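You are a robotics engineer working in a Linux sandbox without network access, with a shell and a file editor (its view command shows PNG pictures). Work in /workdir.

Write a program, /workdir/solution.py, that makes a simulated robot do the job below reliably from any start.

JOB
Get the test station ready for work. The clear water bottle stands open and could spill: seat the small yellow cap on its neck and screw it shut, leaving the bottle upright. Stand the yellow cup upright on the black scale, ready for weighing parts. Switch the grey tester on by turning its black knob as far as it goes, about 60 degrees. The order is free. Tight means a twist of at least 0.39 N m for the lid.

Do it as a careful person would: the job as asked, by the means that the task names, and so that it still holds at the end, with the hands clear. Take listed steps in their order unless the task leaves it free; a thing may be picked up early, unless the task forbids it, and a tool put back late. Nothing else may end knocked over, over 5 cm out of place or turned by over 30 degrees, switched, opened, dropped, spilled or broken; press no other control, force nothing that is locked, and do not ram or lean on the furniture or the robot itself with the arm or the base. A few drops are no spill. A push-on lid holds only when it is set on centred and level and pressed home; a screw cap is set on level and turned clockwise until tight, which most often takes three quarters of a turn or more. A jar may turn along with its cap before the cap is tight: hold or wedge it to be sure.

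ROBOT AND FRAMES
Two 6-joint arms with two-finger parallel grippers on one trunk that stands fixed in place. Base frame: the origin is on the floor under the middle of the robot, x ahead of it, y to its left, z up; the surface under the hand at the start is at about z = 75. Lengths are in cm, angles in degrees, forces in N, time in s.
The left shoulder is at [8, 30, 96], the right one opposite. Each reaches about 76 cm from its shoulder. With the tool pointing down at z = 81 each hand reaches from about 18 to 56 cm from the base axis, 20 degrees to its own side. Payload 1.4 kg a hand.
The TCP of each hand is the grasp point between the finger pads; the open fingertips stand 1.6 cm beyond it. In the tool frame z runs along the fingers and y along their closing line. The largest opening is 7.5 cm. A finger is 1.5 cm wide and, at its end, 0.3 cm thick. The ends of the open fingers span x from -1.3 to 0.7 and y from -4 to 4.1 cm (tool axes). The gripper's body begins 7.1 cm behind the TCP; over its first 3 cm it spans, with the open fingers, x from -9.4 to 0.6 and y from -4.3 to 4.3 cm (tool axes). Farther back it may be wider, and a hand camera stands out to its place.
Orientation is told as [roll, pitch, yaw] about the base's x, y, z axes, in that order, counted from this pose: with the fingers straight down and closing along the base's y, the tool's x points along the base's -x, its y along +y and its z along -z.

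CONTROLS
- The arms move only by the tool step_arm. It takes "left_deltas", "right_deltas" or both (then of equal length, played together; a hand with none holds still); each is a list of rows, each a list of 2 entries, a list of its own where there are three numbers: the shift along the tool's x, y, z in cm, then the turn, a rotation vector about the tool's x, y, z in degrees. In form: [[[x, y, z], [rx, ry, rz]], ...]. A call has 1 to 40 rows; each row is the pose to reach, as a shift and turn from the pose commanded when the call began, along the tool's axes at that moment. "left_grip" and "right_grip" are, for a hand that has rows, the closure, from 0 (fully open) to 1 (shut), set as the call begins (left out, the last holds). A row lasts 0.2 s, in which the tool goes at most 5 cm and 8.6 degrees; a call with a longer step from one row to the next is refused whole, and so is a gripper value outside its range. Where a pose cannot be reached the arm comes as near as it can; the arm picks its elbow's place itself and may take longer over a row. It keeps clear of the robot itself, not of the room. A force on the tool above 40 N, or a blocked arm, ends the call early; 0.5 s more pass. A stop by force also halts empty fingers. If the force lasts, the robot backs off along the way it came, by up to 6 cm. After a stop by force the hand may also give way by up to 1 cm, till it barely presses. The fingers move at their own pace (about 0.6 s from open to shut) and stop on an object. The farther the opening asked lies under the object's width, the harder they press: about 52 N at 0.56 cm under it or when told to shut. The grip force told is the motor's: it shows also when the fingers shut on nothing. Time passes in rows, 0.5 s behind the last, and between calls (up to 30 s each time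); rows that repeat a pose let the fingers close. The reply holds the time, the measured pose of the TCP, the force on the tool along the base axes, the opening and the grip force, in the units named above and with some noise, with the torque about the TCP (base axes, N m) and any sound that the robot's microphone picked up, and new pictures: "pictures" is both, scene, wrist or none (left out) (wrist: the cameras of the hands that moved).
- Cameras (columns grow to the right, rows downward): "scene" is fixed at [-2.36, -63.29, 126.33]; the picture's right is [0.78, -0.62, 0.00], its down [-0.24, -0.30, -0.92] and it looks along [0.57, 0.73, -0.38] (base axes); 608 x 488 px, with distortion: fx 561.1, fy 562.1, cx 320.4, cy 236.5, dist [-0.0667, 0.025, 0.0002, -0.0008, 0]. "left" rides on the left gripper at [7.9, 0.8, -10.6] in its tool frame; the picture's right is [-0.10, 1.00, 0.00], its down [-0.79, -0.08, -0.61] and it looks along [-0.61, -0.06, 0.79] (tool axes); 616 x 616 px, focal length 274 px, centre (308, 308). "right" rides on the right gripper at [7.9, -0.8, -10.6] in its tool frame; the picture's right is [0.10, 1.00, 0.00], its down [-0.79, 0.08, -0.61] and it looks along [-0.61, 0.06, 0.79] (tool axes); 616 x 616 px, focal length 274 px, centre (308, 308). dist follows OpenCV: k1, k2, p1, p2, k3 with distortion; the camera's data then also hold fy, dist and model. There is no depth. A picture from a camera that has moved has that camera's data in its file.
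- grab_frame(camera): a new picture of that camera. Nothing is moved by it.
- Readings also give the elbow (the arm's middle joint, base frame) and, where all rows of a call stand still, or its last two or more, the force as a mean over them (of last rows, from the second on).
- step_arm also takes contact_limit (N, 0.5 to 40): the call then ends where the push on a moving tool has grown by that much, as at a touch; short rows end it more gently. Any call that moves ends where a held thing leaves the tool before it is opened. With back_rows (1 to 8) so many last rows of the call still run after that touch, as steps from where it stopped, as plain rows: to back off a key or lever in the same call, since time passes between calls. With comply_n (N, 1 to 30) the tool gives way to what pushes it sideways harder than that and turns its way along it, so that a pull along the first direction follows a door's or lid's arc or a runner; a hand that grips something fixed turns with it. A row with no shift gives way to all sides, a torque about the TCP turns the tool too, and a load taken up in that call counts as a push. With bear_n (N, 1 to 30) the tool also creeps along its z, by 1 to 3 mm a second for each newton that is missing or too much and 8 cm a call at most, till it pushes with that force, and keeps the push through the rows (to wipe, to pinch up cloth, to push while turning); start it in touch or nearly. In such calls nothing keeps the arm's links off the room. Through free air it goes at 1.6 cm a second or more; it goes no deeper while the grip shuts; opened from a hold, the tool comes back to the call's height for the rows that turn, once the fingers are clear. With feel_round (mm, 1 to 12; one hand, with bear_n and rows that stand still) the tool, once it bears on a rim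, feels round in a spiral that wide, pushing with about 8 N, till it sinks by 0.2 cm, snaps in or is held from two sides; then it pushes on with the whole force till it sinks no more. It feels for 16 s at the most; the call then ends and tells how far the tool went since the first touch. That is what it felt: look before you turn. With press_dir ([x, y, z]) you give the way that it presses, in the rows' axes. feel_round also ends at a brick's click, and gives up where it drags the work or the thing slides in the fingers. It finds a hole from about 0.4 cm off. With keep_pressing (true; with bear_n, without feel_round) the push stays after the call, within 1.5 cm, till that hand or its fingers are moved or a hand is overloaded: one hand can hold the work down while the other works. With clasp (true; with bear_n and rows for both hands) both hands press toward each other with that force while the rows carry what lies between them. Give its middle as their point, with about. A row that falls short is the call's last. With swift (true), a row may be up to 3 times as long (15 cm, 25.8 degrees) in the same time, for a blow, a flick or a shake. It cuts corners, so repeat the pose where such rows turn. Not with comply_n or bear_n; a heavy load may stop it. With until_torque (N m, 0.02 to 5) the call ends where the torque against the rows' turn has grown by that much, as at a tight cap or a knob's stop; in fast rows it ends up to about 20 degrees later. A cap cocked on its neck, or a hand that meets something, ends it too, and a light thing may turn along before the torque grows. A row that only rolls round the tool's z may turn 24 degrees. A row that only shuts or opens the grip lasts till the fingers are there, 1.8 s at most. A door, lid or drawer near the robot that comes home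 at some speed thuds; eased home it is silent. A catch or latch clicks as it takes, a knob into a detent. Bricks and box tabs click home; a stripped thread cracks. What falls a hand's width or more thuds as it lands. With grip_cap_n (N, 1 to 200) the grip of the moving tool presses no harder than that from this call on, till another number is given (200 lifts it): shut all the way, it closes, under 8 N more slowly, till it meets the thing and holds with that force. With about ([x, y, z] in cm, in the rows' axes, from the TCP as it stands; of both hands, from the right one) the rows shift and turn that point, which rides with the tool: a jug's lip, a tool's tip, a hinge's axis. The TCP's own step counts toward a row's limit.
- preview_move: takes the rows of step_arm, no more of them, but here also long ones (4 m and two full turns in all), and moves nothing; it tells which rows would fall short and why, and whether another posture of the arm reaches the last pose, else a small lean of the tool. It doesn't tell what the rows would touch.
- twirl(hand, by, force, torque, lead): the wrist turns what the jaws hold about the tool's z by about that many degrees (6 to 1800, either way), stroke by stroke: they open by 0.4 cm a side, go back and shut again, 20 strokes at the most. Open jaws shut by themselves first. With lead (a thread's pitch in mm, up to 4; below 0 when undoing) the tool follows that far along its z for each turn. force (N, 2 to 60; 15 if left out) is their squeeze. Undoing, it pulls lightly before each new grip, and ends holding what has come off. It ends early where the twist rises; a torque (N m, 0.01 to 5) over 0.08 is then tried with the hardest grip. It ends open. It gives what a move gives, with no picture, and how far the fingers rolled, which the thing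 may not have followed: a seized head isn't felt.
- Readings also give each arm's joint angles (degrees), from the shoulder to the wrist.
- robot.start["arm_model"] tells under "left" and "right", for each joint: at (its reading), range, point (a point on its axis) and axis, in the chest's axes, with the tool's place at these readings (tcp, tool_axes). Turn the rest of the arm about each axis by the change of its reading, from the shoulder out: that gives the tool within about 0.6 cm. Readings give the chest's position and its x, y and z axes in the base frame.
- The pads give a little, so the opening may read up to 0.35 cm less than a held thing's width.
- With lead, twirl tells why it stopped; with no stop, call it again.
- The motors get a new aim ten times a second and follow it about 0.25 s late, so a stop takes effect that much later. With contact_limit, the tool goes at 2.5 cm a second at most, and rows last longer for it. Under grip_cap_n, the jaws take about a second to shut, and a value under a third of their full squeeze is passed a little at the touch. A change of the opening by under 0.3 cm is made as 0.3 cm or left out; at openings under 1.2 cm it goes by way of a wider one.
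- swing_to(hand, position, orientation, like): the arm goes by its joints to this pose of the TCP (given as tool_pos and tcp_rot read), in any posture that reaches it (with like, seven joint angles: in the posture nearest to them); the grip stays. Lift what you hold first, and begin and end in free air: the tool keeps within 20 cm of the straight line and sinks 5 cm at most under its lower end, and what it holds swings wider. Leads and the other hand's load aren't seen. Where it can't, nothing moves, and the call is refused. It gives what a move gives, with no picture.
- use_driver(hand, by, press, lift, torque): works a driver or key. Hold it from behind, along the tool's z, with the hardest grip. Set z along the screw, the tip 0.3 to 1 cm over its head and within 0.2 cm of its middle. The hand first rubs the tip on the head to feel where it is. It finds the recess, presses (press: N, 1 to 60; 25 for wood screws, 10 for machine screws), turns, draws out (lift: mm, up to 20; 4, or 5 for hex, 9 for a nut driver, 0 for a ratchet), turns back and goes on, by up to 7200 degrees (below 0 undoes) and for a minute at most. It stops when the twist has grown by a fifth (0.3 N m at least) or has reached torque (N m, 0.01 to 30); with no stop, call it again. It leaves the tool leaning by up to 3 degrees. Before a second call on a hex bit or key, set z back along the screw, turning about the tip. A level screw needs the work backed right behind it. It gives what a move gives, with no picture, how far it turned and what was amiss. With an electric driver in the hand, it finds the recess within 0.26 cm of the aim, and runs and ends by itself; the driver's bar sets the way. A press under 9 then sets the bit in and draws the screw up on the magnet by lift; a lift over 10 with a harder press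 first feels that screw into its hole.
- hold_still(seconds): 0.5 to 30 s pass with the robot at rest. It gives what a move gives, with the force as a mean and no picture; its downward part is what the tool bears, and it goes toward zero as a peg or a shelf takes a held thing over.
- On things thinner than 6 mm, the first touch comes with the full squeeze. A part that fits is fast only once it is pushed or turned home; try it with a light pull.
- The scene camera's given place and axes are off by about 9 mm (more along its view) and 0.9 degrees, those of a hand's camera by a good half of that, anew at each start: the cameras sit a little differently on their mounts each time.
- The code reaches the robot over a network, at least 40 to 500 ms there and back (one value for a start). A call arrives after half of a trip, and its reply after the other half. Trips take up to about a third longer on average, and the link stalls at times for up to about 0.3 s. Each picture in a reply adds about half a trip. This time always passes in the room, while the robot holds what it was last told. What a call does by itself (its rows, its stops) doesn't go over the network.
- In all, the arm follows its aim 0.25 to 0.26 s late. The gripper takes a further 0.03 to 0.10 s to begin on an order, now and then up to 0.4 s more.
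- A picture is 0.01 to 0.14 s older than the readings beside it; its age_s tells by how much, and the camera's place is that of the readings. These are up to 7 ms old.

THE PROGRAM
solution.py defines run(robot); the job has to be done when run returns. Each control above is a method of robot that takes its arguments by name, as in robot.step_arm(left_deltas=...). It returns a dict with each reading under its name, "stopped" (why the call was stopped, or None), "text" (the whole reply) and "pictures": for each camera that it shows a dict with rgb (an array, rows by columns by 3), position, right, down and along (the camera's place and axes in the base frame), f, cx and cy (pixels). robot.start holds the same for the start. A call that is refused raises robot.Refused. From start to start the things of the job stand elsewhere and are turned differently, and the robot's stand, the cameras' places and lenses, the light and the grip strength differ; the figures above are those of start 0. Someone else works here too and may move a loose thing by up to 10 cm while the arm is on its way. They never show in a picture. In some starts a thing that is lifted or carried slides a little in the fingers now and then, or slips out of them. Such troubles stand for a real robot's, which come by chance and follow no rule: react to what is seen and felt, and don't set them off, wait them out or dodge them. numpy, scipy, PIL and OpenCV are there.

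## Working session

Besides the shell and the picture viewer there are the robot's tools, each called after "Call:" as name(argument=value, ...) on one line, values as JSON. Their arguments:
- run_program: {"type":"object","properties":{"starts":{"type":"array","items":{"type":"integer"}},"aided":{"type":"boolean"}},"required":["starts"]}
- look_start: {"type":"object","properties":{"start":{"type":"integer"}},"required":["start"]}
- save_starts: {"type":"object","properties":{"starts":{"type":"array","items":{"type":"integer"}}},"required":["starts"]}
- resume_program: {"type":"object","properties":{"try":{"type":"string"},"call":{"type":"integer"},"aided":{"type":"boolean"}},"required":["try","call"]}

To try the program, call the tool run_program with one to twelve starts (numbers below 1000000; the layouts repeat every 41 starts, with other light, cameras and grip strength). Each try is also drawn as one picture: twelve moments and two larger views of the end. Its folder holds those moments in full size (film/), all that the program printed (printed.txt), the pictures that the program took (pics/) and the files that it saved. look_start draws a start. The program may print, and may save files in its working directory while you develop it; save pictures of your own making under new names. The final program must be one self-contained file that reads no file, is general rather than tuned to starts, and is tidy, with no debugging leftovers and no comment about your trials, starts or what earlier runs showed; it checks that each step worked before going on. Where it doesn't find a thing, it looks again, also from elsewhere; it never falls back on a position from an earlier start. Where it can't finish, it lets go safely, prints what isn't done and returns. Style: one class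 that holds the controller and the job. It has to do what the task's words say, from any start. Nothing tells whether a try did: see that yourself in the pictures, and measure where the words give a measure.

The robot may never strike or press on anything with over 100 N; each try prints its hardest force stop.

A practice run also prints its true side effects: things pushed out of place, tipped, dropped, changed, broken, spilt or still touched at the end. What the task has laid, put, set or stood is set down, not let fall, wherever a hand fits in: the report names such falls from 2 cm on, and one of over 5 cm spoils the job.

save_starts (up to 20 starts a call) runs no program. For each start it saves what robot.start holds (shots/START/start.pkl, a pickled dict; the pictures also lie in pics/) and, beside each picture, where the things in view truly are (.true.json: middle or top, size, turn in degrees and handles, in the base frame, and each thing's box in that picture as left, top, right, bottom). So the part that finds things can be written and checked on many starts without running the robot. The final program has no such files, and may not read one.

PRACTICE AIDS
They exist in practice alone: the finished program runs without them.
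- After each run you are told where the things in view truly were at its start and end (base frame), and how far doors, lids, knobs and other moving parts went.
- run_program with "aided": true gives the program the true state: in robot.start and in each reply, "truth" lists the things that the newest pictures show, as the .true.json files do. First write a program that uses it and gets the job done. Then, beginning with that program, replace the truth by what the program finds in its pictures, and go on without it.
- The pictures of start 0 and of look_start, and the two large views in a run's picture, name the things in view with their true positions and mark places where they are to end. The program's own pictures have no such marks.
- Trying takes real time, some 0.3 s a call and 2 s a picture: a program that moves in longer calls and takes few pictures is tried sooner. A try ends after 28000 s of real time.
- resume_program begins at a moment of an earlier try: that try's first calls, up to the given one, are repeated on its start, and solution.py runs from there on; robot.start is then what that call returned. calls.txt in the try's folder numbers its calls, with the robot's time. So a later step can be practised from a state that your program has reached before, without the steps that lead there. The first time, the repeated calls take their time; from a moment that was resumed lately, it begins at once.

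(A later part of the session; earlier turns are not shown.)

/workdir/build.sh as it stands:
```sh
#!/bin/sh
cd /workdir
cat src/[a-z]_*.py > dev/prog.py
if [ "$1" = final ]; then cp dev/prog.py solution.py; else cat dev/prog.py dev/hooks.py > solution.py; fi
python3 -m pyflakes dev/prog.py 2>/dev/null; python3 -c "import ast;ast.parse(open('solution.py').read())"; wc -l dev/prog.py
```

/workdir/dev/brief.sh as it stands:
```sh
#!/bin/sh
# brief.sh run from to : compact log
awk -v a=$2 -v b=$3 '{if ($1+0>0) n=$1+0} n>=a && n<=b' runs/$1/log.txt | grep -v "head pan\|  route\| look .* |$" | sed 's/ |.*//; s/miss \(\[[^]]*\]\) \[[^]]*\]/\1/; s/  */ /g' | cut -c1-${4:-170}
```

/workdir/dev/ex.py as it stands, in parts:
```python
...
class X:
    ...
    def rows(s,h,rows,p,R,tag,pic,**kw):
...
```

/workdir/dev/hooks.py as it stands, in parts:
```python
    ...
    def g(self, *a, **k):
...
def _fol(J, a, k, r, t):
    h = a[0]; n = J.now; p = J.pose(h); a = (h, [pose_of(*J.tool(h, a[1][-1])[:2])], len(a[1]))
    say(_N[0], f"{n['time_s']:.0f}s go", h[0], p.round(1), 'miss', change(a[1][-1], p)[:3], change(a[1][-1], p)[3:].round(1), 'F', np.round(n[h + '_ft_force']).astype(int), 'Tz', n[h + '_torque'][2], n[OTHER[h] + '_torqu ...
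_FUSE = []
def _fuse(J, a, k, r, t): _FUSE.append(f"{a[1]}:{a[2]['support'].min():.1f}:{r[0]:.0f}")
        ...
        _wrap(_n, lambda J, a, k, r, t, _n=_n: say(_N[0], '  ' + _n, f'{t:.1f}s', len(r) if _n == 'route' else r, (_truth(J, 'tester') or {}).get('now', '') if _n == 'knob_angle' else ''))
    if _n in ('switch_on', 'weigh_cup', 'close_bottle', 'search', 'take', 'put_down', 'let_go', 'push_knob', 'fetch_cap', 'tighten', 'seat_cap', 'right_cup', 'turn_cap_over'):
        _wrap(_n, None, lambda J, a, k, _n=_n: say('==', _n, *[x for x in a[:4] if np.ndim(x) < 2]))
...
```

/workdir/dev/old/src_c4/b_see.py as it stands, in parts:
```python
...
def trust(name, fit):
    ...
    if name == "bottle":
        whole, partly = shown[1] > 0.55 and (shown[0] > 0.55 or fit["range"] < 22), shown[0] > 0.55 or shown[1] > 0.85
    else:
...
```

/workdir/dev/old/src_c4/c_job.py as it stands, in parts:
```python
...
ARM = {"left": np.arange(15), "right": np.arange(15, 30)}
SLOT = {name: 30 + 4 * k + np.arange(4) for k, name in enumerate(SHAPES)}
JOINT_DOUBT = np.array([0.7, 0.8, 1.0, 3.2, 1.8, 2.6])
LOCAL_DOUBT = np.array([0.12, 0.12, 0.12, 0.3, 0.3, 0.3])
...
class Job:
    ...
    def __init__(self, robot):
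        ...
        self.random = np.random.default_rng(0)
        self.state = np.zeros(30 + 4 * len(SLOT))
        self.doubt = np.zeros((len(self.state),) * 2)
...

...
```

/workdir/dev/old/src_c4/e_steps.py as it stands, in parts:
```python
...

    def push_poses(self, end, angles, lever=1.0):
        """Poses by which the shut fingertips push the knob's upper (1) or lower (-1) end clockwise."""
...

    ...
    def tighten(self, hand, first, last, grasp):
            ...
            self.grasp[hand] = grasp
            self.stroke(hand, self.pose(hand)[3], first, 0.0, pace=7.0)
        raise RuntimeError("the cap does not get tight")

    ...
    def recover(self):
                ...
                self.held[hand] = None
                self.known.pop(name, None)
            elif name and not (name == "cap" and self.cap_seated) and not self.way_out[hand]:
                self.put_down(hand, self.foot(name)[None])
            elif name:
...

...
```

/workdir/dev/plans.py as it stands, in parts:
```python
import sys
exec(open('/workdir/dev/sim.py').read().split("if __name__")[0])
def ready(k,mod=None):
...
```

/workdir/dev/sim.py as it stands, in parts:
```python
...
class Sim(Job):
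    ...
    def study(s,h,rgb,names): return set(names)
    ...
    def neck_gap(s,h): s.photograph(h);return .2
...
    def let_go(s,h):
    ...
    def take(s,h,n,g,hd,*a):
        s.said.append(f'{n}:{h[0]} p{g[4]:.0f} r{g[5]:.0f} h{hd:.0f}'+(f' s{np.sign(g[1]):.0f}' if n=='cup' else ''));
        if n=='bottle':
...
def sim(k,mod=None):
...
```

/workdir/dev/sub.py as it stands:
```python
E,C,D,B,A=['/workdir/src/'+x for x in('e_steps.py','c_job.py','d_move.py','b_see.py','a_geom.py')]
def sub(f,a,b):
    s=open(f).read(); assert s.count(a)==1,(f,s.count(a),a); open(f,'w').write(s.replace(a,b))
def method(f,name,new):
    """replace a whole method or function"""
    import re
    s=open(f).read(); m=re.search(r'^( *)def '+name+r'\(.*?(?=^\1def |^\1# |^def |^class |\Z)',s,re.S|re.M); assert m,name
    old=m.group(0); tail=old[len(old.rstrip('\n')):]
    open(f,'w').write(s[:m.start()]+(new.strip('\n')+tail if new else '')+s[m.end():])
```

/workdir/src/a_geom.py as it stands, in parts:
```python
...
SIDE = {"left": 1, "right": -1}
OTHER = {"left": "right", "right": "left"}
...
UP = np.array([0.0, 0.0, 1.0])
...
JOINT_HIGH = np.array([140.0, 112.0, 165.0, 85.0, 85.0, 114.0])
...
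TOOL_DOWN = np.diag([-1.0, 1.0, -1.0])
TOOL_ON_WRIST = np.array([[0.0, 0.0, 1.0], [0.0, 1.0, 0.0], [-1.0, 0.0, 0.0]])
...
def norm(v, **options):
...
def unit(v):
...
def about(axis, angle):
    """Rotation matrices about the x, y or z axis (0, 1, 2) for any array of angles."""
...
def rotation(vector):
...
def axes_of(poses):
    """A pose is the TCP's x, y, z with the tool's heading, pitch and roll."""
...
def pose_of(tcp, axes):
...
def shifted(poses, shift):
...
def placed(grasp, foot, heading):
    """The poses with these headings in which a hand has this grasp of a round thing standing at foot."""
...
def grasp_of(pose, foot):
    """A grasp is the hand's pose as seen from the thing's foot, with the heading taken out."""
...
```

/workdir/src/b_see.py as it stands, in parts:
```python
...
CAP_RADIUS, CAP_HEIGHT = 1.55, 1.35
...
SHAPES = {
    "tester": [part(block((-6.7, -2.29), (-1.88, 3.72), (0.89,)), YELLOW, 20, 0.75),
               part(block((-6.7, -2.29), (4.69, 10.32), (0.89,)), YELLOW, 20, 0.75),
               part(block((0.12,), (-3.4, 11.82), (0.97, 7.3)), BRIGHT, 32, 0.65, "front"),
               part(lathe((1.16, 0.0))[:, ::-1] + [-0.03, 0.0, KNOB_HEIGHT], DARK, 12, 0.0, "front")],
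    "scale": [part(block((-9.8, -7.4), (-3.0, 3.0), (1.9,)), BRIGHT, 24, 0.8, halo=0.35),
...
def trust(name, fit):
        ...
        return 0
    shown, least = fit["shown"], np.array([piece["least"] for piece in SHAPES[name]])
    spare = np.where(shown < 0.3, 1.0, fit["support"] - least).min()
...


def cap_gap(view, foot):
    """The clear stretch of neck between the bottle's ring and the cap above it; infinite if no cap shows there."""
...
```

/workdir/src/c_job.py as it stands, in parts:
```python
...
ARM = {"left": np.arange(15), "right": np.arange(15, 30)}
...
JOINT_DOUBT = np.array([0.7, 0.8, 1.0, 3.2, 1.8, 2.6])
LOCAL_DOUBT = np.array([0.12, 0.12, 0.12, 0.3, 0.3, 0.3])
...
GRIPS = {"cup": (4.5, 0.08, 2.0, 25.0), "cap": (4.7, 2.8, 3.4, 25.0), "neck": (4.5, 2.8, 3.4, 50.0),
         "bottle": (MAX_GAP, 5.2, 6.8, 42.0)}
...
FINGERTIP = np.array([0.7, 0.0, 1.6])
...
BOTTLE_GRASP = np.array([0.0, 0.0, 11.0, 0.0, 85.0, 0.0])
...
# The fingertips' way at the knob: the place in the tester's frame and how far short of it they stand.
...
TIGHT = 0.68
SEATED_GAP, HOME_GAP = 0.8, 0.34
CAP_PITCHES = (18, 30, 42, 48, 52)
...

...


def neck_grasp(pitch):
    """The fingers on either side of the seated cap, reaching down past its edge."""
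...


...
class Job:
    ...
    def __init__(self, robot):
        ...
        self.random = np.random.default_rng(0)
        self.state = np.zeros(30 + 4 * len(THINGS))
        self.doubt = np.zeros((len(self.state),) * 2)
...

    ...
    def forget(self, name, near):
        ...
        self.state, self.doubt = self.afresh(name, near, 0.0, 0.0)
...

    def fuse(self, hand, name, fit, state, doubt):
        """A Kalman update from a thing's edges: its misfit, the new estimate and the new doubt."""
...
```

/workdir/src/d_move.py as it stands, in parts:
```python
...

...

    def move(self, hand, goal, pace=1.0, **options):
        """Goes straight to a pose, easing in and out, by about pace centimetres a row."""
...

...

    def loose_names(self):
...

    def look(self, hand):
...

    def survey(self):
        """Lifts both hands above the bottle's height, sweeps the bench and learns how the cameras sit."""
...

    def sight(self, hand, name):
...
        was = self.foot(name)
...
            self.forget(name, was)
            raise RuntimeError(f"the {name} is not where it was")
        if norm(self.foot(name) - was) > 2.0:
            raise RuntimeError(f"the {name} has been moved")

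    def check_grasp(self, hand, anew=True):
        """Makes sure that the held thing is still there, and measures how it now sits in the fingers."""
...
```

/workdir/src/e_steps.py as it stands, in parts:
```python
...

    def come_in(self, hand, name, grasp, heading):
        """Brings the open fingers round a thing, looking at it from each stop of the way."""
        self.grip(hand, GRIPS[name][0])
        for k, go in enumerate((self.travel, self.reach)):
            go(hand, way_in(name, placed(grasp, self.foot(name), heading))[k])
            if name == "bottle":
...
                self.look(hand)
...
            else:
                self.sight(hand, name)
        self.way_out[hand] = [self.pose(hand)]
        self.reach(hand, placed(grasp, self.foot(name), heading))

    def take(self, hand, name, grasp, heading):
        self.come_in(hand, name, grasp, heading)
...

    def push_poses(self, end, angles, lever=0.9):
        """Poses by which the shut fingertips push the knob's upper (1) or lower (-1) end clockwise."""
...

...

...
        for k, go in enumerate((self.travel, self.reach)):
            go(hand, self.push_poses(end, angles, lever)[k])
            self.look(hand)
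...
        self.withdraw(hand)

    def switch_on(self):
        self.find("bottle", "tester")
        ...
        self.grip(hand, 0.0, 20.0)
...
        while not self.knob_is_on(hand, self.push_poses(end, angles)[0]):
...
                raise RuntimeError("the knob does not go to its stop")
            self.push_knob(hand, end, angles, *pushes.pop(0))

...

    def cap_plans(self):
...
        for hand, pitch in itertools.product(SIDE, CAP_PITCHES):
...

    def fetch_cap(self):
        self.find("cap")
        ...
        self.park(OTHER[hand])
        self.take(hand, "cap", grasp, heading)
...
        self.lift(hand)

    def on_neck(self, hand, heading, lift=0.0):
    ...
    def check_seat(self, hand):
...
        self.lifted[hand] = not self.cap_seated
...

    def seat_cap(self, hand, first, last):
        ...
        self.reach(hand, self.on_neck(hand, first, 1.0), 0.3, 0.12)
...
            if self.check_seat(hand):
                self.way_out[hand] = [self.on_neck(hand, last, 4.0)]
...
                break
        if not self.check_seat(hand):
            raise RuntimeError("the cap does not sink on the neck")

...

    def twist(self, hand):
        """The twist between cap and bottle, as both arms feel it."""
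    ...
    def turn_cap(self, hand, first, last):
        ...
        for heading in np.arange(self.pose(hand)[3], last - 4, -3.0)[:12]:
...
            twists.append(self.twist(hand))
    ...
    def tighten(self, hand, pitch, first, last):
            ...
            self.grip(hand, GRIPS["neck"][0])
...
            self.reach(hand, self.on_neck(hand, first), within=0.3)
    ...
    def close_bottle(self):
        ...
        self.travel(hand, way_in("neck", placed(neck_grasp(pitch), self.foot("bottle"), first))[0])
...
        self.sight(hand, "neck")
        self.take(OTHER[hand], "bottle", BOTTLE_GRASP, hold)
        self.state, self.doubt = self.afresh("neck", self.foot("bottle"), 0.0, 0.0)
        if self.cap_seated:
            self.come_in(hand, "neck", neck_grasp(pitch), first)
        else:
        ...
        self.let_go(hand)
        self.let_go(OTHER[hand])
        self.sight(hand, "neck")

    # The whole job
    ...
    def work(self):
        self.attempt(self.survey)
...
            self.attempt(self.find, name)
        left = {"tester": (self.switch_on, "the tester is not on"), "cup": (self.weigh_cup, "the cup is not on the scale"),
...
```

View /tmp/k.png

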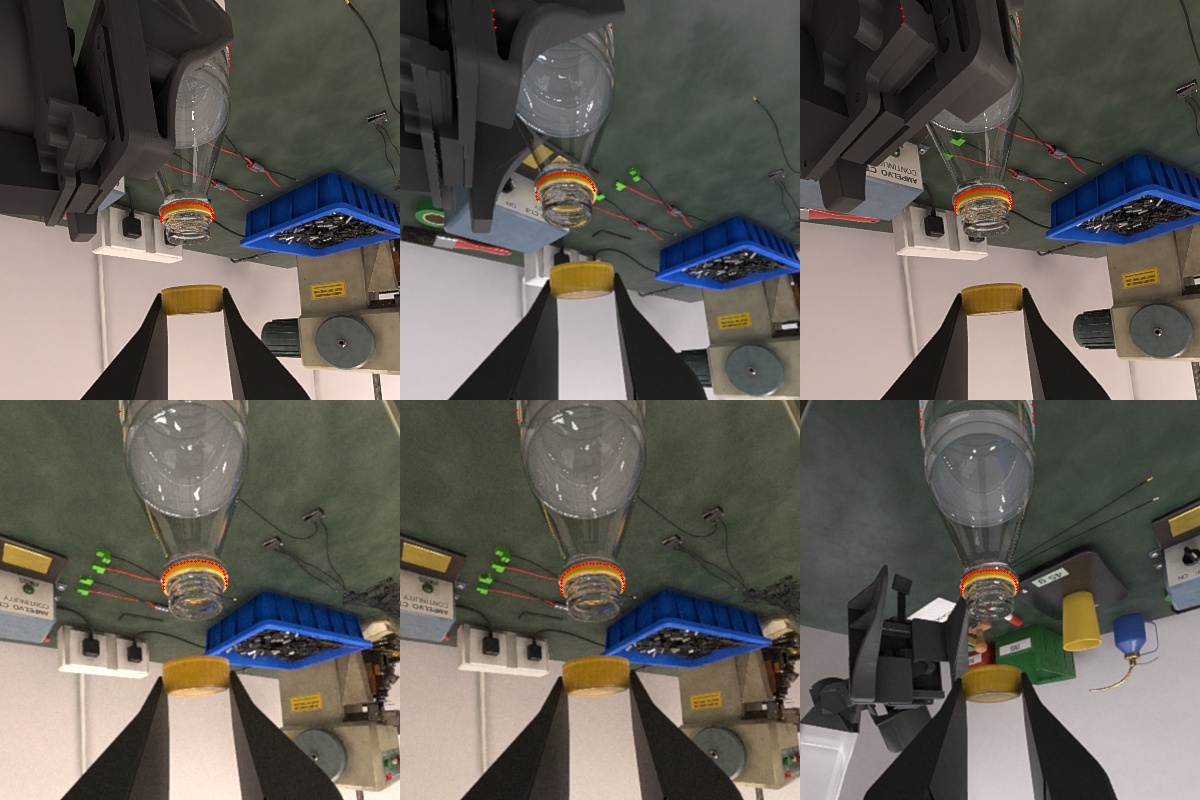

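```bash
cd /workdir && ls runs | tail -4 && python3 - <<'EOF'
exec(open('/workdir/dev/sub.py').read())
# the neck is the bottle, seen by its ring alone
sub(C,'''SLOT = {name: 30 + 4 * k + np.arange(4) for k, name in enumerate(SHAPES)}
''','''THINGS = ("tester", "scale", "cup", "bottle", "cap")
SLOT = {name: 30 + 4 * k + np.arange(4) for k, name in enumerate(THINGS)}
SLOT["neck"] = SLOT["bottle"]
''')
sub(C,"np.zeros(30 + 4 * len(SLOT))","np.zeros(30 + 4 * len(THINGS))")
sub(C,'''        self.known.pop(name, None)

    def fuse''','''        self.known = {other: far for other, far in self.known.items() if SLOT[other] is not SLOT[name]}

    def fuse''')
sub(B,'''shown[1] > 0.55 and (shown[0] > 0.55 or fit["range"] < 22), shown[0]''','''shown[:2].min() > 0.55, shown[0]''')
sub(B,'''    shown, least = fit["shown"], np.array([piece["least"] for piece in SHAPES[name]])
    spare = np.where(shown < 0.3, 1.0, fit["support"] - least).min()
    if name == "bottle":
        whole, partly = shown[:2].min() > 0.55, shown[0] > 0.55 or shown[1] > 0.85
    else:
        whole, partly = shown[:2].min() > 0.55, shown.max() > 0.4
    return 2 if whole and spare >= 0 else int(partly and spare >= -0.1)''','''    shown, least = fit["shown"], np.array([piece["least"] for piece in SHAPES[name]])
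    spare = np.where(shown < 0.3, 1.0, fit["support"] - least).min()
    partly = shown[0] > 0.55 or shown[1] > 0.85 if name == "bottle" else shown.max() > 0.4
    return 2 if shown[:2].min() > 0.55 and spare >= 0 else int(partly and spare >= -0.1)''')
method(D,'loose_names','''
    def loose_names(self):
        return [name for name in THINGS if not (self.hand_with(name) or name == "cap" and self.cap_seated)]
''')
method(D,'look','''
    def look(self, hand, neck=False):
        names = ["neck" if neck and name == "bottle" else name for name in self.loose_names()]
        return self.study(hand, self.photograph(hand), names + ["neck"] * (neck and "neck" not in names))
''')
method(D,'look','''
    def look(self, hand):
        return self.study(hand, self.photograph(hand), self.loose_names())
''')
method(D,'sight','''
    def sight(self, hand, name):
        """Looks at a thing that is about to be worked on, and gives up the plan if it is elsewhere."""
        was = self.foot(name)
        if name not in self.study(hand, self.photograph(hand), [name] if name == "neck" else self.loose_names()):
            self.forget(name, was)
            raise RuntimeError(f"the {name} is not where it was")
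        if norm(self.foot(name) - was) > 2.0:
            raise RuntimeError(f"the {name} has been moved")
''')
method(E,'come_in','''
    def come_in(self, hand, name, grasp, heading):
        """Brings the open fingers round a thing, looking at it from each stop of the way."""
        self.grip(hand, GRIPS[name][0])
        for k, go in enumerate((self.travel, self.reach)):
            go(hand, way_in(name, placed(grasp, self.foot(name), heading))[k])
            if name == "bottle":
                # From so low only the label shows, so the hand above keeps an eye on the neck.
                self.look(hand)
                self.sight(OTHER[hand], "neck")
            else:
                self.sight(hand, name)
        self.way_out[hand] = [self.pose(hand)]
        self.reach(hand, placed(grasp, self.foot(name), heading))
''')
sub(E,'''        self.take(OTHER[hand], "bottle", BOTTLE_GRASP, hold)
        self.state, self.doubt = self.afresh("neck", self.foot("bottle"), 0.0, 0.0)
        self.known["neck"] = 0.0
''','''        self.known["neck"] = self.known["bottle"]
        self.sight(hand, "neck")
        self.take(OTHER[hand], "bottle", BOTTLE_GRASP, hold)
        self.state, self.doubt = self.afresh("neck", self.foot("bottle"), 0.0, 0.0)
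''')
sub(E,'''        self.let_go(OTHER[hand])
        self.sight(OTHER[hand], "bottle")
''','''        self.let_go(OTHER[hand])
        self.sight(hand, "neck")
''')
sub(E,"self.cap_seated = self.neck_gap(hand) < SEATED_GAP","self.cap_seated = bool(self.neck_gap(hand) < SEATED_GAP)")
sub(E,'''for name in self.loose_names():
            self.attempt(self.find, name)''','''for name in THINGS:
            self.attempt(self.find, name)''')
# pressing with a known force
sub(A,'''TOOL_DOWN = ''','''STIFFNESS = np.array([1.4, 1.4, 1.4, 0.6, 0.6, 0.6])  # N m for each degree that a joint is held back
TOOL_DOWN = ''')
sub(D,'''    def move(self, hand, goal''','''    def press(self, hand, poses, force, rise=6, **options):
        """Goes through poses in touch with something, the push of the fingertips rising to this force over some rows."""
        track = self.solve(hand, poses)
        tcp, axes, _ = self.tool(hand, track[:, None] + np.vstack([np.zeros(6), np.eye(6)]))
        tips = tcp + FINGERTIP[2] * axes[..., 2]
        give = np.degrees((tips[:, 1:] - tips[:, :1]) @ force / 100) / STIFFNESS
        share = np.minimum(np.arange(1, len(track) + 1) / rise, 1)[:, None]
        return self.drive(hand, track + share * give, free=False, **options)

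    def move(self, hand, goal''')
sub(C,'''PUSH_WAY = np.array([[-0.8, 2.0, 0.0, 6.0], [-0.8, 2.0, 0.0, 2.0], [-0.5, 2.0, 0.0, 0.0], [-0.5, -1.3, 0.0, 0.0],
                     [-1.4, 0.3, 0.0, 1.0]])''','''PUSH_WAY = np.array([[-0.8, 2.0, 0.0, 6.0], [-0.8, 2.0, 0.0, 2.0], [-0.4, 2.0, 0.0, 0.0], [-0.4, 0.6, 0.0, 0.0],
                     [-0.4, -0.6, 0.0, 0.0], [-1.4, 0.6, 0.0, 1.0]])
PUSHES = ((0.75, 8.0), (0.95, 10.0), (0.55, 12.0), (1.15, 12.0))''')
sub(E,"def push_poses(self, end, angles, lever=1.0)","def push_poses(self, end, angles, lever=0.9)")
method(E,'push_knob','''
    def push_knob(self, hand, end, angles, lever, force):
        for k, go in enumerate((self.travel, self.reach)):
            go(hand, self.push_poses(end, angles, lever)[k])
            self.look(hand)
        clear, _, start, touch, done, back = self.push_poses(end, angles, lever)
        self.way_out[hand] = [clear, back]
        self.reach(hand, start)
        self.move(hand, touch, 0.3, free=False)
        self.press(hand, np.linspace(touch, done, 12), force * unit((done - touch)[:3]), rise=12)
        self.withdraw(hand)
''')
sub(E,'''        levers = [1.0, 0.85, 1.15, 0.7]
''','''        pushes = list(PUSHES)
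''')
sub(E,"if not levers:","if not pushes:")
sub(E,"angles, levers.pop(0))","angles, *pushes.pop(0))")
# seating by small circles
sub(E,'''        for ahead in (-0.3, -0.9, 0.3, 0.8, -1.4):
            slide = about(2, first) @ [ahead, 0.0, 0.0]
            self.move(hand, shifted(self.on_neck(hand, first, -0.5), slide), 0.25, free=False)
            if self.check_seat(hand):
                self.way_out[hand] = [self.on_neck(hand, last, 4.0)]
                self.stroke(hand, first, last, -0.7, free=False, until_torque=0.6)
                break
''','''        rim = self.on_neck(hand, first, 0.4)
        self.move(hand, rim, 0.25, free=False)
        for radius in (0.0, 0.45, 0.8, 1.2):
            t = np.linspace(0, 1, int(8 + 24 * radius))
            circle = radius * np.minimum(5 * np.minimum(t, 1 - t), 1)[:, None] * about(2, first + 600 * t)[..., 0]
            self.press(hand, shifted(rim, circle), -3.0 * UP, rise=4)
            if self.check_seat(hand):
                self.way_out[hand] = [self.on_neck(hand, last, 4.0)]
                self.stroke(hand, first, last, until_torque=0.6)
                break
''')
method(E,'stroke','''
    def stroke(self, hand, first, last, **options):
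        """Turns the cap between two headings, bearing down on it lightly."""
        headings = np.linspace(first, last, int(abs(last - first) / 5) + 2)
        return self.press(hand, self.on_neck(hand, headings), -2.0 * UP, rise=1, **options)
''')
sub(E,"self.stroke(hand, first, last, -0.5, free=False, until_torque=0.6)","self.stroke(hand, first, last, until_torque=0.6)")
sub(E,"self.stroke(hand, heading, heading - 3, -0.4, free=False)","self.stroke(hand, heading, heading - 3)")
sub(E,"self.stroke(hand, self.pose(hand)[3], first, 0.0, pace=7.0)","self.follow(hand, self.on_neck(hand, np.linspace(self.pose(hand)[3], first, 11)))")
# a leaning grasp of the cap
sub(C,'''def neck_grasp(''','''def leaned(grasp, lean):
    """A grasp of the cap with the hand turned about the cap's middle by this rotation vector."""
    middle, turn = CAP_HEIGHT / 2 * UP, rotation(lean)
    return grasp_of(pose_of(middle + turn @ (grasp[:3] - middle), turn @ axes_of(grasp)), np.zeros(3))


def neck_grasp(''')
method(E,'cap_plans','''
    def cap_plans(self):
        """Where the bottle stands close to the cap, the hand may lean away from it."""
        for hand, pitch in itertools.product(SIDE, CAP_PITCHES):
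            twist = min(self.twist_plans(hand, pitch), default=[np.inf])[0]
            for lean in (0, -5, 5, -10, 10):
                grasp = leaned(shifted(cap_grasp(pitch), 0.035 * abs(lean) * UP), [lean, 0, 0])
                cost, heading = self.best_heading(hand, "cap", grasp, self.foot("cap"), other=())
                yield cost[0] + twist + (lean / 3) ** 2, hand, grasp, heading[0]
''')
sub(E,'''        self.take(hand, "cap", grasp, heading)
        self.lift(hand)
''','''        self.take(hand, "cap", grasp, heading)
        closing = axes_of(self.grasp[hand])[:, 1]
        self.grasp[hand] = leaned(self.grasp[hand], np.degrees(np.cross(closing, unit(closing * [1, 1, 0]))))
        self.lift(hand)
''')
S='/workdir/dev/sim.py'
sub(S,"def push_knob(s,h,e,a,l): s.said.append(f'K{h[0]}{e}{a.astype(int)}');s.knob=60;Job.push_knob(s,h,e,a,l)","def push_knob(s,h,e,a,*l): s.said.append(f'K{h[0]}{e}{a.astype(int)}');s.knob=60;Job.push_knob(s,h,e,a,*l)")
sub(S,"f'{n}:{h[0]} p{g[4]:.0f} h{hd:.0f}'","f'{n}:{h[0]} p{g[4]:.0f} r{g[5]:.0f} h{hd:.0f}'")
H='/workdir/dev/hooks.py'
sub(H,"'gap', n[h + '_finger_gap'], r or '')","'gap', n[h + '_finger_gap'], r or '', *[l for l in n['text'].split('\\n') if l.startswith('heard')])")
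EOF
./build.sh; export OMP_NUM_THREADS=1; (python3 dev/sim.py 0 8 16 17 21 26 27 29 > /tmp/s1.txt 2>&1 &  python3 dev/sim.py 30 32 33 34 35 36 24 10 > /tmp/s2.txt 2>&1; wait); cat /tmp/s1.txt /tmp/s2.txt | cut -c1-230
```

```text
026_start205
026_start231
026_start234
026_start235
1392 dev/prog.py
0 [10, 0, 3, 3, 9, 5] Kr-1[ 73  57 -85] cup:r p35 r-8 h38 s1 cap:l p52 r0 h-72 bottle:r p85 r0 h36 tw 5..-60 off 0.0 | c100 r706 p25 9s BOTTLE=2.4
8 [8, 0, 3, 3, 18, 5] Kr-1[32 60 75] cup:r p45 r7 h35 s-1 cap:l p52 r-6 h-72 bottle:r p85 r0 h42 tw -13..-78 off 0.0 | c98 r658 p25 7s BOTTLE=2.4
16 [6, 0, 3, 3, 15, 3] Kr-1[22 60 75] cup:r p35 r8 h59 s-1 cap:l p48 r7 h55 bottle:r p85 r0 h50 tw -8..-73 off 0.0 | c99 r673 p25 7s BOTTLE=2.4
17 [6, 0, 3, 3, 15, 3] Kr-1[22 60 75] cup:r p35 r8 h49 s-1 cap:l p42 r0 h55 bottle:r p85 r0 h51 tw -2..-67 off 0.0 | c100 r659 p25 7s BOTTLE=1.9
21 [6, 0, 3, 3, 23, 5] Kr-1[27 60 75] cup:r p35 r8 h28 s-1 cap:l p52 r-6 h-72 bottle:r p85 r0 h46 tw -14..-79 off 0.0 | c98 r656 p25 7s BOTTLE=2.4
26 [7, 0, 3, 3, 28, 5] Kr-1[32 65 75] cup:r p35 r-8 h23 s1 cap:l p52 r6 h39 bottle:r p85 r0 h51 tw -2..-67 off 0.0 | c99 r665 p25 7s BOTTLE=2.1
27 [8, 0, 3, 3, 18, 5] Kr-1[32 60 75] cup:r p35 r-8 h38 s1 cap:l p52 r-6 h-72 bottle:r p85 r0 h41 tw -14..-79 off 0.0 | c98 r660 p25 7s BOTTLE=2.4
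29 [6, 1, 3, 3, 6, 4] Kl1[-22  65 -85] cup:r p55 r-6 h30 s1 cap:l p42 r0 h-28 bottle:r p85 r0 h104 tw -40..-105 off 0.0 | c99 r677 p25 7s BOTTLE=2.4
30 [8, 0, 3, 3, 34, 5] Kr-1[32 55 75] cup:r p35 r-8 h31 s1 cap:l p52 r-6 h-72 bottle:r p85 r0 h43 tw -11..-76 off 0.0 | c98 r655 p25 8s BOTTLE=1.3
32 [6, 0, 3, 3, 23, 5] Kr-1[27 60 75] cup:r p35 r-8 h37 s1 cap:l p52 r6 h54 bottle:r p85 r0 h49 tw -3..-68 off 0.0 | c100 r671 p25 6s BOTTLE=2.4
33 [6, 3, 4, 4, 5, 3] Kl1[-22  65 -85] cup:r p62 r5 h58 s-1 cap:r p42 r0 h33 bottle:l p85 r0 h-85 tw 101..36 off 0.0 | c97 r670 p25 7s BOTTLE=2.3
34 [6, 8, 9, 9, 6, 4] Kl1[-17  65 -85] cup:r p74 r5 h18 s-1 cap:r p48 r0 h21 bottle:l p85 r0 h-84 tw 105..40 off 2.5 | c96 r663 p25 5s BOTTLE=2.4
35 [6, 0, 3, 3, 13, 3] Kr-1[27 60 75] cup:r p35 r8 h24 s-1 cap:l p48 r7 h51 bottle:r p85 r0 h51 tw -3..-68 off 0.0 | c98 r661 p25 8s BOTTLE=2.4
36 [7, 0, 3, 3, 12, 3] Kr-1[27 60 75] cup:r p35 r-8 h32 s1 cap:l p42 r-7 h-66 bottle:r p85 r0 h43 tw -9..-74 off 0.0 | c97 r654 p25 7s BOTTLE=2.4
24 [6, 1, 3, 3, 5, 3] Kr-1[22 60 75] cup:r p25 r11 h20 s-1 cap:r p42 r0 h55 bottle:l p85 r0 h-59 tw 62..-3 off 0.0 | c99 r658 p25 8s BOTTLE=2.3
10 [6, 1, 3, 3, 5, 3] Kl1[-32  65 -75] cup:r p62 r-5 h14 s1 cap:l p42 r0 h-2 bottle:r p85 r0 h77 tw 25..-40 off 0.0 | c97 r658 p25 6s BOTTLE=2.4
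```

Call:
run_program(starts=[205,235,231,234], aided=true)

```text
start 205: the program ran to its end; ended at 383 s after 153 calls; force stops 0; side effects: none; picture: runs/027_start205/film.png
truly, at the start (base frame, cm): plastic cup middle [36.9, -5.9, 80.0], turned -5.0 degrees; bench scale pan top [62.8, -23.2, 76.8], turned -135.0 degrees; tester power knob middle [74.2, -6.6, 79.0], turned to 0.0 degrees (shut 0.0, open 60.0); water bottle middle [60.7, 9.7, 85.6], turned -34.0 degrees; rubber stamp middle [43.8, -39.6, 78.9], turned -125.0 degrees; batch card middle [33.9, -32.5, 75.1], turned -131.0 degrees; marker pen middle [49.5, -32.5, 75.9], turned -50.0 degrees; test switch lever middle [42.5, -21.2, 75.3], turned to -0.0 degrees (shut 0.0, open 16.0); test switch middle [43.5, -20.2, 75.3], turned -135.0 degrees; sponge middle [38.2, -49.5, 76.6]; ink pad middle [25.3, -42.6, 75.8], turned -135.0 degrees; bench scale middle [61.5, -21.9, 75.9], turned -135.0 degrees; switch wire middle [54.2, -10.7, 75.1]; lid middle [62.9, 20.5, 75.6], turned -135.0 degrees; switch wire middle [52.9, -9.4, 75.1]; parts bin middle [61.9, -53.4, 81.2], turned -135.0 degrees
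truly, at the end (base frame, cm): plastic cup middle [63.4, -23.2, 81.8], turned -46.0 degrees; bench scale pan top [62.8, -23.2, 76.8], turned -135.0 degrees; tester power knob middle [74.2, -6.6, 79.0], turned to 60.0 degrees (shut 0.0, open 60.0); water bottle middle [60.8, 9.8, 85.6], turned -39.0 degrees; ink pad middle [25.3, -42.6, 75.8], turned -135.0 degrees; batch card middle [33.9, -32.5, 75.1], turned -131.0 degrees; rubber stamp middle [43.8, -39.6, 78.9], turned -125.0 degrees; sponge middle [38.2, -49.5, 76.6]; pliers middle [24.0, -54.0, 75.8], turned -40.0 degrees; marker pen middle [49.5, -32.5, 75.9], turned -50.0 degrees; test switch lever middle [42.5, -21.2, 75.3], turned to -0.0 degrees (shut 0.0, open 16.0); test switch middle [43.5, -20.2, 75.3], turned -135.0 degrees; bench scale tare button middle [51.5, -19.7, 76.9], slid to -0.0 (shut 0.0, open 0.2); lid middle [60.8, 9.8, 96.0], turned -36.0 degrees; parts bin middle [49.1, -66.1, 81.2], turned -135.0 degrees; parts bin middle [61.9, -53.4, 81.2], turned -135.0 degrees
truly, parts that move: tester power knob turns from 0 (shut) to 60 (open) degrees: 0 at the start, 0 to 60 on the way, 60 at the end; test switch lever turns from 0 (shut) to 16 (open) degrees: -0 at the start, -0 to -0 on the way, -0 at the end; bench scale tare button slides from 0 (shut) to 2 (open) mm: -0 at the start, -0 to -0 on the way, -0 at the end
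The test station is ready.

start 235: the program ran to its end; ended at 537 s after 226 calls; force stops 0; side effects: water bottle was pushed out of place; water bottle/cap is still touched; picture: runs/027_start235/film.png
truly, at the start (base frame, cm): plastic cup middle [45.6, -6.0, 80.0], turned -57.0 degrees; bench scale pan top [62.8, -23.2, 76.8], turned -135.0 degrees; tester power knob middle [74.2, -6.6, 79.0], turned to 0.0 degrees (shut 0.0, open 60.0); water bottle middle [55.6, 16.2, 85.6], turned 55.0 degrees; batch card middle [33.9, -32.5, 75.1], turned -131.0 degrees; rubber stamp middle [43.8, -39.6, 78.9], turned -125.0 degrees; test switch lever middle [42.5, -21.2, 75.3], turned to -0.0 degrees (shut 0.0, open 16.0); marker pen middle [49.5, -32.5, 75.9], turned -50.0 degrees; test switch middle [43.5, -20.2, 75.3], turned -135.0 degrees; bench scale tare button middle [51.5, -19.7, 76.9], slid to -0.0 (shut 0.0, open 0.2); sponge middle [38.2, -49.5, 76.6]; ink pad middle [25.3, -42.6, 75.8], turned -135.0 degrees; bench scale middle [61.5, -21.9, 75.9], turned -135.0 degrees; switch wire middle [54.2, -10.7, 75.1]; switch wire middle [52.9, -9.4, 75.1]; lid middle [62.9, 20.5, 75.6], turned -135.0 degrees
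truly, at the end (base frame, cm): plastic cup middle [63.5, -23.1, 81.8], turned -88.0 degrees; bench scale pan top [62.8, -23.2, 76.8], turned -135.0 degrees; tester power knob middle [74.2, -6.6, 79.0], turned to 60.0 degrees (shut 0.0, open 60.0); water bottle middle [27.5, 37.6, 91.7], turned 139.0 degrees; lid middle [30.0, 38.1, 102.0], turned -64.0 degrees; ink pad middle [25.3, -42.6, 75.8], turned -135.0 degrees; batch card middle [33.9, -32.5, 75.1], turned -131.0 degrees; rubber stamp middle [43.8, -39.6, 78.9], turned -125.0 degrees; sponge middle [38.2, -49.5, 76.6]; pliers middle [24.0, -54.0, 75.8], turned -40.0 degrees; marker pen middle [49.5, -32.5, 75.9], turned -50.0 degrees; test switch lever middle [42.5, -21.2, 75.3], turned to -0.0 degrees (shut 0.0, open 16.0); test switch middle [43.5, -20.2, 75.3], turned -135.0 degrees; bench scale tare button middle [51.5, -19.7, 76.9], slid to -0.0 (shut 0.0, open 0.2); parts bin middle [49.1, -66.1, 81.2], turned -135.0 degrees; parts bin middle [61.9, -53.4, 81.2], turned -135.0 degrees
truly, parts that move: tester power knob turns from 0 (shut) to 60 (open) degrees: 0 at the start, 0 to 60 on the way, 60 at the end; test switch lever turns from 0 (shut) to 16 (open) degrees: -0 at the start, -0 to -0 on the way, -0 at the end; bench scale tare button slides from 0 (shut) to 2 (open) mm: -0 at the start, -0 to -0 on the way, -0 at the end; tenth switch lever turns from 0 (shut) to 16 (open) degrees: -0 at the start, -0 to -0 on the way, -0 at the end; first switch lever turns from 0 (shut) to 16 (open) degrees: -0 at the start, -0 to -0 on the way, -0 at the end
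Trouble: the cap does not sink on the neck.
Trouble: a pose lies beyond the left arm's reach.
Trouble: the neck is not where it was.
Trouble: the neck is not where it was.
Trouble: the bottle is nowhere to be seen.
Trouble: the bottle is nowhere to be seen.
Trouble: the bottle is nowhere to be seen.
Trouble: the bottle is nowhere to be seen.
Trouble: the cap can't be set down as it is held.
Not done: the bottle is not shut.

start 231: the program ran to its end; ended at 399 s after 166 calls; force stops 0; side effects: none; picture: runs/027_start231/film.png
truly, at the start (base frame, cm): plastic cup middle [39.6, -16.0, 80.0], turned 170.0 degrees; bench scale pan top [66.3, -26.7, 76.8], turned -135.0 degrees; tester power knob middle [77.7, -10.1, 79.0], turned to 0.0 degrees (shut 0.0, open 60.0); water bottle middle [58.5, 23.3, 85.6], turned 79.0 degrees; batch card middle [37.5, -36.1, 75.1], turned -131.0 degrees; test switch lever middle [46.0, -24.7, 75.3], turned to -0.0 degrees (shut 0.0, open 16.0); test switch middle [47.0, -23.7, 75.3], turned -135.0 degrees; rubber stamp middle [47.4, -43.1, 78.9], turned -125.0 degrees; marker pen middle [53.0, -36.1, 75.9], turned -50.0 degrees; bench scale tare button middle [55.1, -23.3, 76.9], slid to -0.0 (shut 0.0, open 0.2); ink pad middle [28.8, -46.1, 75.8], turned -135.0 degrees; sponge middle [41.7, -53.0, 76.6]; switch wire middle [56.4, -12.9, 75.1]; switch wire middle [57.8, -14.2, 75.1]; bench scale middle [65.1, -25.5, 75.9], turned -135.0 degrees; lid middle [66.5, 17.0, 75.6], turned -135.0 degrees
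truly, at the end (base frame, cm): plastic cup middle [66.9, -26.7, 81.8], turned 155.0 degrees; bench scale pan top [66.3, -26.7, 76.8], turned -135.0 degrees; tester power knob middle [77.7, -10.1, 79.0], turned to 60.0 degrees (shut 0.0, open 60.0); water bottle middle [58.7, 23.1, 85.6], turned 79.0 degrees; ink pad middle [28.8, -46.1, 75.8], turned -135.0 degrees; batch card middle [37.5, -36.1, 75.1], turned -131.0 degrees; rubber stamp middle [47.4, -43.1, 78.9], turned -125.0 degrees; lid middle [58.7, 23.1, 96.0], turned -89.0 degrees; sponge middle [41.7, -53.0, 76.6]; pliers middle [27.5, -57.6, 75.8], turned -40.0 degrees; test switch lever middle [46.0, -24.7, 75.3], turned to -0.0 degrees (shut 0.0, open 16.0); test switch middle [47.0, -23.7, 75.3], turned -135.0 degrees; marker pen middle [53.0, -36.1, 75.9], turned -50.0 degrees; bench scale tare button middle [55.1, -23.3, 76.9], slid to -0.0 (shut 0.0, open 0.2)
truly, parts that move: tester power knob turns from 0 (shut) to 60 (open) degrees: 0 at the start, 0 to 60 on the way, 60 at the end; test switch lever turns from 0 (shut) to 16 (open) degrees: -0 at the start, -0 to -0 on the way, -0 at the end; bench scale tare button slides from 0 (shut) to 2 (open) mm: -0 at the start, -0 to -0 on the way, -0 at the end; top bench pedestal drawer slides from 0 (shut) to 455 (open) mm: 0 at the start, 0 to 0 on the way, 0 at the end; tenth switch lever turns from 0 (shut) to 16 (open) degrees: -0 at the start, -0 to -0 on the way, -0 at the end; first switch lever turns from 0 (shut) to 16 (open) degrees: -0 at the start, -0 to -0 on the way, -0 at the end
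Trouble: the tester is not where it was.
Trouble: the cup has been moved.
Trouble: a pose lies beyond the left arm's reach.
The test station is ready.

start 234: the program ran to its end; ended at 780 s after 360 calls; force stops 0; side effects: none; picture: runs/027_start234/film.png
truly, at the start (base frame, cm): plastic cup middle [40.2, -10.5, 80.0], turned -134.0 degrees; bench scale pan top [65.8, 3.0, 76.8], turned -90.0 degrees; tester power knob middle [62.1, 22.8, 79.0], turned to 0.0 degrees (shut 0.0, open 60.0); water bottle middle [24.3, 14.4, 85.6], turned 91.0 degrees; lid middle [35.0, 34.0, 75.6], turned -90.0 degrees; thin wire end middle [34.7, 39.8, 75.1], turned -79.0 degrees; ink pad middle [53.0, -37.2, 75.8], turned -90.0 degrees; batch card middle [52.0, -24.0, 75.1], turned -86.0 degrees; plug block middle [51.7, 38.8, 75.7], turned -91.0 degrees; plug block middle [55.3, 39.3, 75.4], turned -86.0 degrees; black wire middle [52.4, 46.1, 75.3]; plug block middle [59.4, 38.8, 75.4], turned -91.0 degrees; red wire middle [54.1, 46.4, 75.3]; test switch lever middle [50.0, -9.9, 75.3], turned to -0.0 degrees (shut 0.0, open 16.0); switch wire middle [33.6, 52.3, 75.1]; test switch middle [50.0, -8.5, 75.3], turned -90.0 degrees
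truly, at the end (base frame, cm): plastic cup middle [66.2, 3.2, 81.8], turned -136.0 degrees; bench scale pan top [65.8, 3.0, 76.8], turned -90.0 degrees; tester power knob middle [62.1, 22.8, 79.0], turned to 60.0 degrees (shut 0.0, open 60.0); water bottle middle [24.1, 14.3, 85.6], turned 65.0 degrees; lid middle [24.1, 14.3, 96.0], turned -32.0 degrees; switch wire middle [33.6, 52.3, 75.1]; micro switch middle [30.0, 58.5, 75.3], turned -90.0 degrees; micro switch middle [36.1, 58.2, 75.4], turned -91.0 degrees; plug block middle [51.7, 38.8, 75.7], turned -91.0 degrees; ink pad middle [53.0, -37.2, 75.8], turned -90.0 degrees; black wire middle [52.4, 46.1, 75.3]; plug block middle [55.3, 39.3, 75.4], turned -86.0 degrees; red wire middle [54.1, 46.4, 75.3]; batch card middle [52.0, -24.0, 75.1], turned -86.0 degrees; ferrite core middle [53.1, 54.0, 75.7], turned -87.0 degrees; plug block middle [59.4, 38.8, 75.4], turned -91.0 degrees
truly, parts that move: tester power knob turns from 0 (shut) to 60 (open) degrees: 0 at the start, 0 to 60 on the way, 60 at the end; test switch lever turns from 0 (shut) to 16 (open) degrees: -0 at the start, -0 to -0 on the way, -0 at the end; first switch lever turns from 0 (shut) to 16 (open) degrees: -0 at the start, -0 to -0 on the way, -0 at the end; bench scale tare button slides from 0 (shut) to 2 (open) mm: -0 at the start, -0 to -0 on the way, -0 at the end; tenth switch lever turns from 0 (shut) to 16 (open) degrees: -0 at the start, -0 to -0 on the way, -0 at the end
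Trouble: the cap does not get tight.
Trouble: the left arm was stopped: stopped in row 15 (left hand): the held thing left the tool; the commanded pose is now the measured one.
Trouble: the left arm was stopped: stopped in row 13 (left hand): the held thing left the tool; the commanded pose is now the measured one.
The test station is ready.
```

```bash
cd /workdir && n=$(grep -B3 "== seat_cap" runs/027_start235/log.txt | grep -o "^[0-9]*" | tail -1); dev/brief.sh 027_start235 $((n-1)) $((n+32)) 190
```

```text
96 223s go r [55.7 16.2 86. 43.2 85.5 -0.1] [-0.08 -0.01 0.03] F [4 4 -4] Tz -0.08 -0.03 gap 7.48 
97 225s grip r 0.0 -> 5.86 35.7
== seat_cap left -10.524932803200171 -75.52493280320017
98 227s go l [54.7 16.3 101.3 -10.7 53.4 -2.9] [-0.09 -0.05 -0.11] F [7 -2 1] Tz 0.07 -0.06 gap 3.07 
99 228s go l [54.7 16.3 101.2 -10.5 53.4 -2.9] [-0.06 -0.01 -0.08] F [2 -1 -1] Tz -0.01 -0.06 gap 3.07 
100 230s go l [54.7 16.3 101.3 -10.6 53.9 -2.9] [0. -0.08 0.01] F [3 -1 0] Tz 0.02 -0.06 gap 3.07 
101 look l neck[0.21 0.2 ]
 true cap [55.2, 16.0, 100.3] -83.0 6 
 true bottle [55.6, 16.2, 85.7] 55.0 0 
101 grasp cap sup [0.96] [0.57] centre [0.11 0.04 1.43] was [0.2 0.04 1.26] true [0.54 -0.15 1.02] turn [0.2 0. 0.1]
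102 233s go l [55.1 16.5 99. -10.7 48.8 -2.1] [0.12 -0.07 -0.01] F [-5 0 -2] Tz 0.01 -0.04 gap 3.07 
103 look l neck[0.23 0.2 ]
 true cap [55.6, 16.2, 98.0] -83.0 1 
 true bottle [55.6, 16.2, 85.7] 55.0 0 
103 grasp cap sup [0.91] [0.57] centre [0.05 0.05 1.53] was [0.2 0.05 1.25] true [0.47 -0.16 1.11] turn [-0.3 -0.6 -0.2]
104 236s go l [54.9 16.6 99. -10.4 48.6 -2.3] [-0.1 0.09 -0.05] F [3 -2 0] Tz -0.05 -0.05 gap 3.07 
105 look l neck[0.24 0.19]
 true cap [55.4, 16.3, 97.9] -83.0 1 
 true bottle [55.6, 16.2, 85.7] 55.0 0 
105 grasp cap sup [0.91] [0.57] centre [0.1 0.05 1.45] was [0.2 0.05 1.26] true [0.5 -0.2 1.13] turn [-0.2 -0.4 0. ]
106 239s go l [54.9 16.4 98.1 -10.4 48.3 -2.1] [-0.09 -0.06 -0.13] F [0 1 0] Tz -0.03 -0.07 gap 3.07 
107 240s go l [55. 16.6 98.1 -10.3 48.3 -2. ] [-0.05 0.07 -0.09] F [-2 0 2] Tz 0.0 -0.08 gap 3.07 
108 241s go l [55. 16.6 98.1 -10.3 48.3 -2. ] [-0.05 0.01 -0.06] F [-2 2 0] Tz 0.0 -0.06 gap 3.07 
109 243s go l [55.1 16.5 98.2 -10.3 48.8 -2.2] [0.05 -0.05 -0.05] F [-1 1 -2] Tz -0.05 -0.03 gap 3.07 
110 244s go l [55.3 16.5 98.1 -10.6 49.5 -2.3] [0.23 0.02 0.41] F [2 -1 4] Tz 0.08 -0.05 gap 3.07 
111 247s go l [55.3 16.5 98. -10.7 49.6 -2.3] [0.85 -0.19 2.12] F [-4 1 4] Tz 0.07 -0.01 gap 3.07 
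112 neck_gap 0.1s 1.16 
113 252s go l [55.3 16.4 98. -10.6 49.8 -2.5] [0.87 -0.24 2.12] F [-5 1 4] Tz 0.03 -0.05 gap 3.07 
114 neck_gap 0.1s 1.16 
115 259s go l [55. 16.4 97.3 -11. 48.6 -2.5] [0.61 -0.23 1.48] F [-8 3 0] Tz -0.03 0.07 gap 3.07 
116 neck_gap 0.1s 0.56 
117 264s go l [55.6 17. 97.3 -75.9 49.4 -2.9] [0.14 -0.29 0.95] F [-10 -2 0] Tz 0.08 0.01 gap 3.07 
118 neck_gap 0.1s 0.96 
!! seat_cap the cap does not sink on the neck
!! drive a pose lies beyond the left arm's reach
== let_go right
119 266s grip r 7.5 -> 7.48 0.0
120 270s go r [49.4 10.4 86.7 43.2 85.2 0.3] [0.01 0.02 -0.11] F [3 2 -3] Tz 0.0 0.04 gap 7.48 
121 look l bottle[0.19 0.21] tester[0.33 0.18]
 true cap [55.5, 16.2, 96.2] -149.0 0 
121 grasp cap sup [1.] [0.62] centre [-0.4 0.06 2.61] was [0.29 0.07 1.38] true [0.35 -0.23 1.26] turn [0.4 0. 0.3]
== close_bottle
 plan the bottle is not within reach 5.5 
 left 54.2 49.0 -10.3 -75.3
122 279s go r [30. -38. 104. -14.9 25. -0. ] [-0.02 0.03 -0.04] F [-2 0 -2] Tz -0.06 0.05 gap 7.48 
123 282s go l [54.4 15.4 107.9 -55.6 55.2 -16.1] [-0.36 0.7 -3.02] F [13 0 1] Tz 0.03 -0.07 gap 3.07 
124 285s go l [53.3 16.8 98.4 -10.4 48.1 0. ] [-1.6 0.21 -2.89] F [0 1 -1] Tz -0.07 -0.08 gap 3.07 
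EVENT bottle moved [55.5 16.2 85.7] -> [53.5 17. 86.6] tilt 2 calls 121 125
125 look l
 true cap [53.8, 16.8, 97.2] -86.0 2 
!! close_bottle the neck is not where it was
126 look l tester[0.35 0.13] cup[0.37 -0.06]
 true cap [53.7, 16.8, 97.1] -86.0 2 
126 grasp cap sup [0.87] [0.57] centre [0.19 0.08 1.33] was [0.21 0.08 1.28] true [0.53 -0.01 1.2 ] turn [0. -0. 0.]
== close_bottle
== search bottle
127 294s go r [51.9 -4.9 103.8 69.8 44.6 0.3] [-0.07 0.11 -0.18] F [4 1 4] Tz -0.05 -0.08 gap 7.48 
128 look r tester[0.35 0.13]
 true cap [53.7, 16.7, 97.1] -88.0 1 
129 299s go r [42.3 10.2 103.8 69.8 45.2 -0.1] [0.28 0.23 -0.15] F [2 3 1] Tz 0.09 -0.07 gap 7.48 
```

```bash
cd /workdir && grep -h "knob_angle\|== push" runs/027*/log.txt | cut -c1-80; grep -B4 -A1 "!!" runs/027_start231/log.txt | cut -c1-220; grep EVENT runs/027*/log.txt
```

```text
30  knob_angle 0.0s -11.0 0.0
== push_knob right -1 [73. 57. -85.] 0.75
44  knob_angle 0.0s 53.0 60.0
32  knob_angle 0.0s 1.0 0.0
== push_knob right -1 [27. 65. 75.] 0.75
45  knob_angle 0.0s 60.0 60.0
27  knob_angle 0.0s 2.0 0.0
== push_knob left 1 [-22. 65. -85.] 0.75
37  knob_angle 0.0s 3.0 1.3
== push_knob left 1 [-22. 65. -85.] 0.95
47  knob_angle 0.0s 3.0 1.3
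== push_knob left 1 [-22. 65. -85.] 0.55
59  knob_angle 0.0s 3.0 1.3
== push_knob left 1 [-22. 65. -85.] 1.15
68  knob_angle 0.0s 65.0 60.0
27  knob_angle 0.0s -9.0 0.0
== push_knob right -1 [32. 60. 75.] 0.75
43  knob_angle 0.0s 58.0 60.0
25 68s grip r 0.0 -> 0.0 0.0
25  route 0.1s 1 
26 75s go r [69.1 -9.8 81.2 -18.5 65.1 75.1] miss [0.08 -0.02 -0.06] [-0.1 0.1 0.1] F [-6 -3 1] Tz 0.07 0.01 gap 0.0 
27  look r scale[-0.13 -0.18] | scale:0.9:8 scale:0.9:11 tester:0.7:10 tester:0.7:31 tester:0.7:10 tester:0.7:31
!! switch_on the tester is not where it was
== switch_on
--
49  look r scale[-0.1 -0.17] cup[-0.01 -0.1 ] | scale:0.9:4 scale:0.9:5 cup:1.0:2 cup:1.0:2
50 134s go r [37.4 -13.3 88.3 22.8 35.1 -8.1] miss [-0.13 -0.05 -0.01] [0.3 -0.1 0.1] F [-1 1 2] Tz -0.03 -0.01 gap 4.49 
EVENT cup moved [39.6 -16.  80. ] -> [44.3 -11.4 80. ] tilt 0 calls 49 51
51  look r tester[0.28 -0.2 ] scale[-0.09 -0.16] cup[0.02 -0.13] | scale:0.9:4 scale:0.9:5 cup:1.0:3 cup:1.0:6163 tester:0.5:9 tester:0.5:10
!! take the cup has been moved
== weigh_cup
--
90 223s go l [66.2 16.4 76.8 45.3 51.4 6.8] miss [-0.21 0.22 -0.12] [1. 0.1 1.3] F [8 -5 1] Tz -0.06 -0.02 gap 4.66 
91 224s go l [66.3 16.2 77. 44.9 51.5 6.6] miss [-0.22 0.06 0.06] [0.2 -0.3 0.6] F [-7 4 1] Tz 0.01 -0.06 gap 4.68 
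92 226s go l [66.6 16.1 76.9 44.1 51.7 5.5] miss [0.15 -0.04 0.01] [-0.3 0.1 -0.3] F [-8 3 2] Tz -0.02 -0.02 gap 4.66 
93 228s grip l 0.0 -> 3.11 21.0
!! drive a pose lies beyond the left arm's reach
94  look l |
runs/027_start231/log.txt:EVENT cup moved [39.6 -16.  80. ] -> [44.3 -11.4 80. ] tilt 0 calls 49 51
runs/027_start235/log.txt:EVENT bottle moved [55.5 16.2 85.7] -> [53.5 17. 86.6] tilt 2 calls 121 125
runs/027_start235/log.txt:EVENT bottle moved [53.7 16.9 86.4] -> [51.9 17.4 87.3] tilt 4 calls 132 135
```

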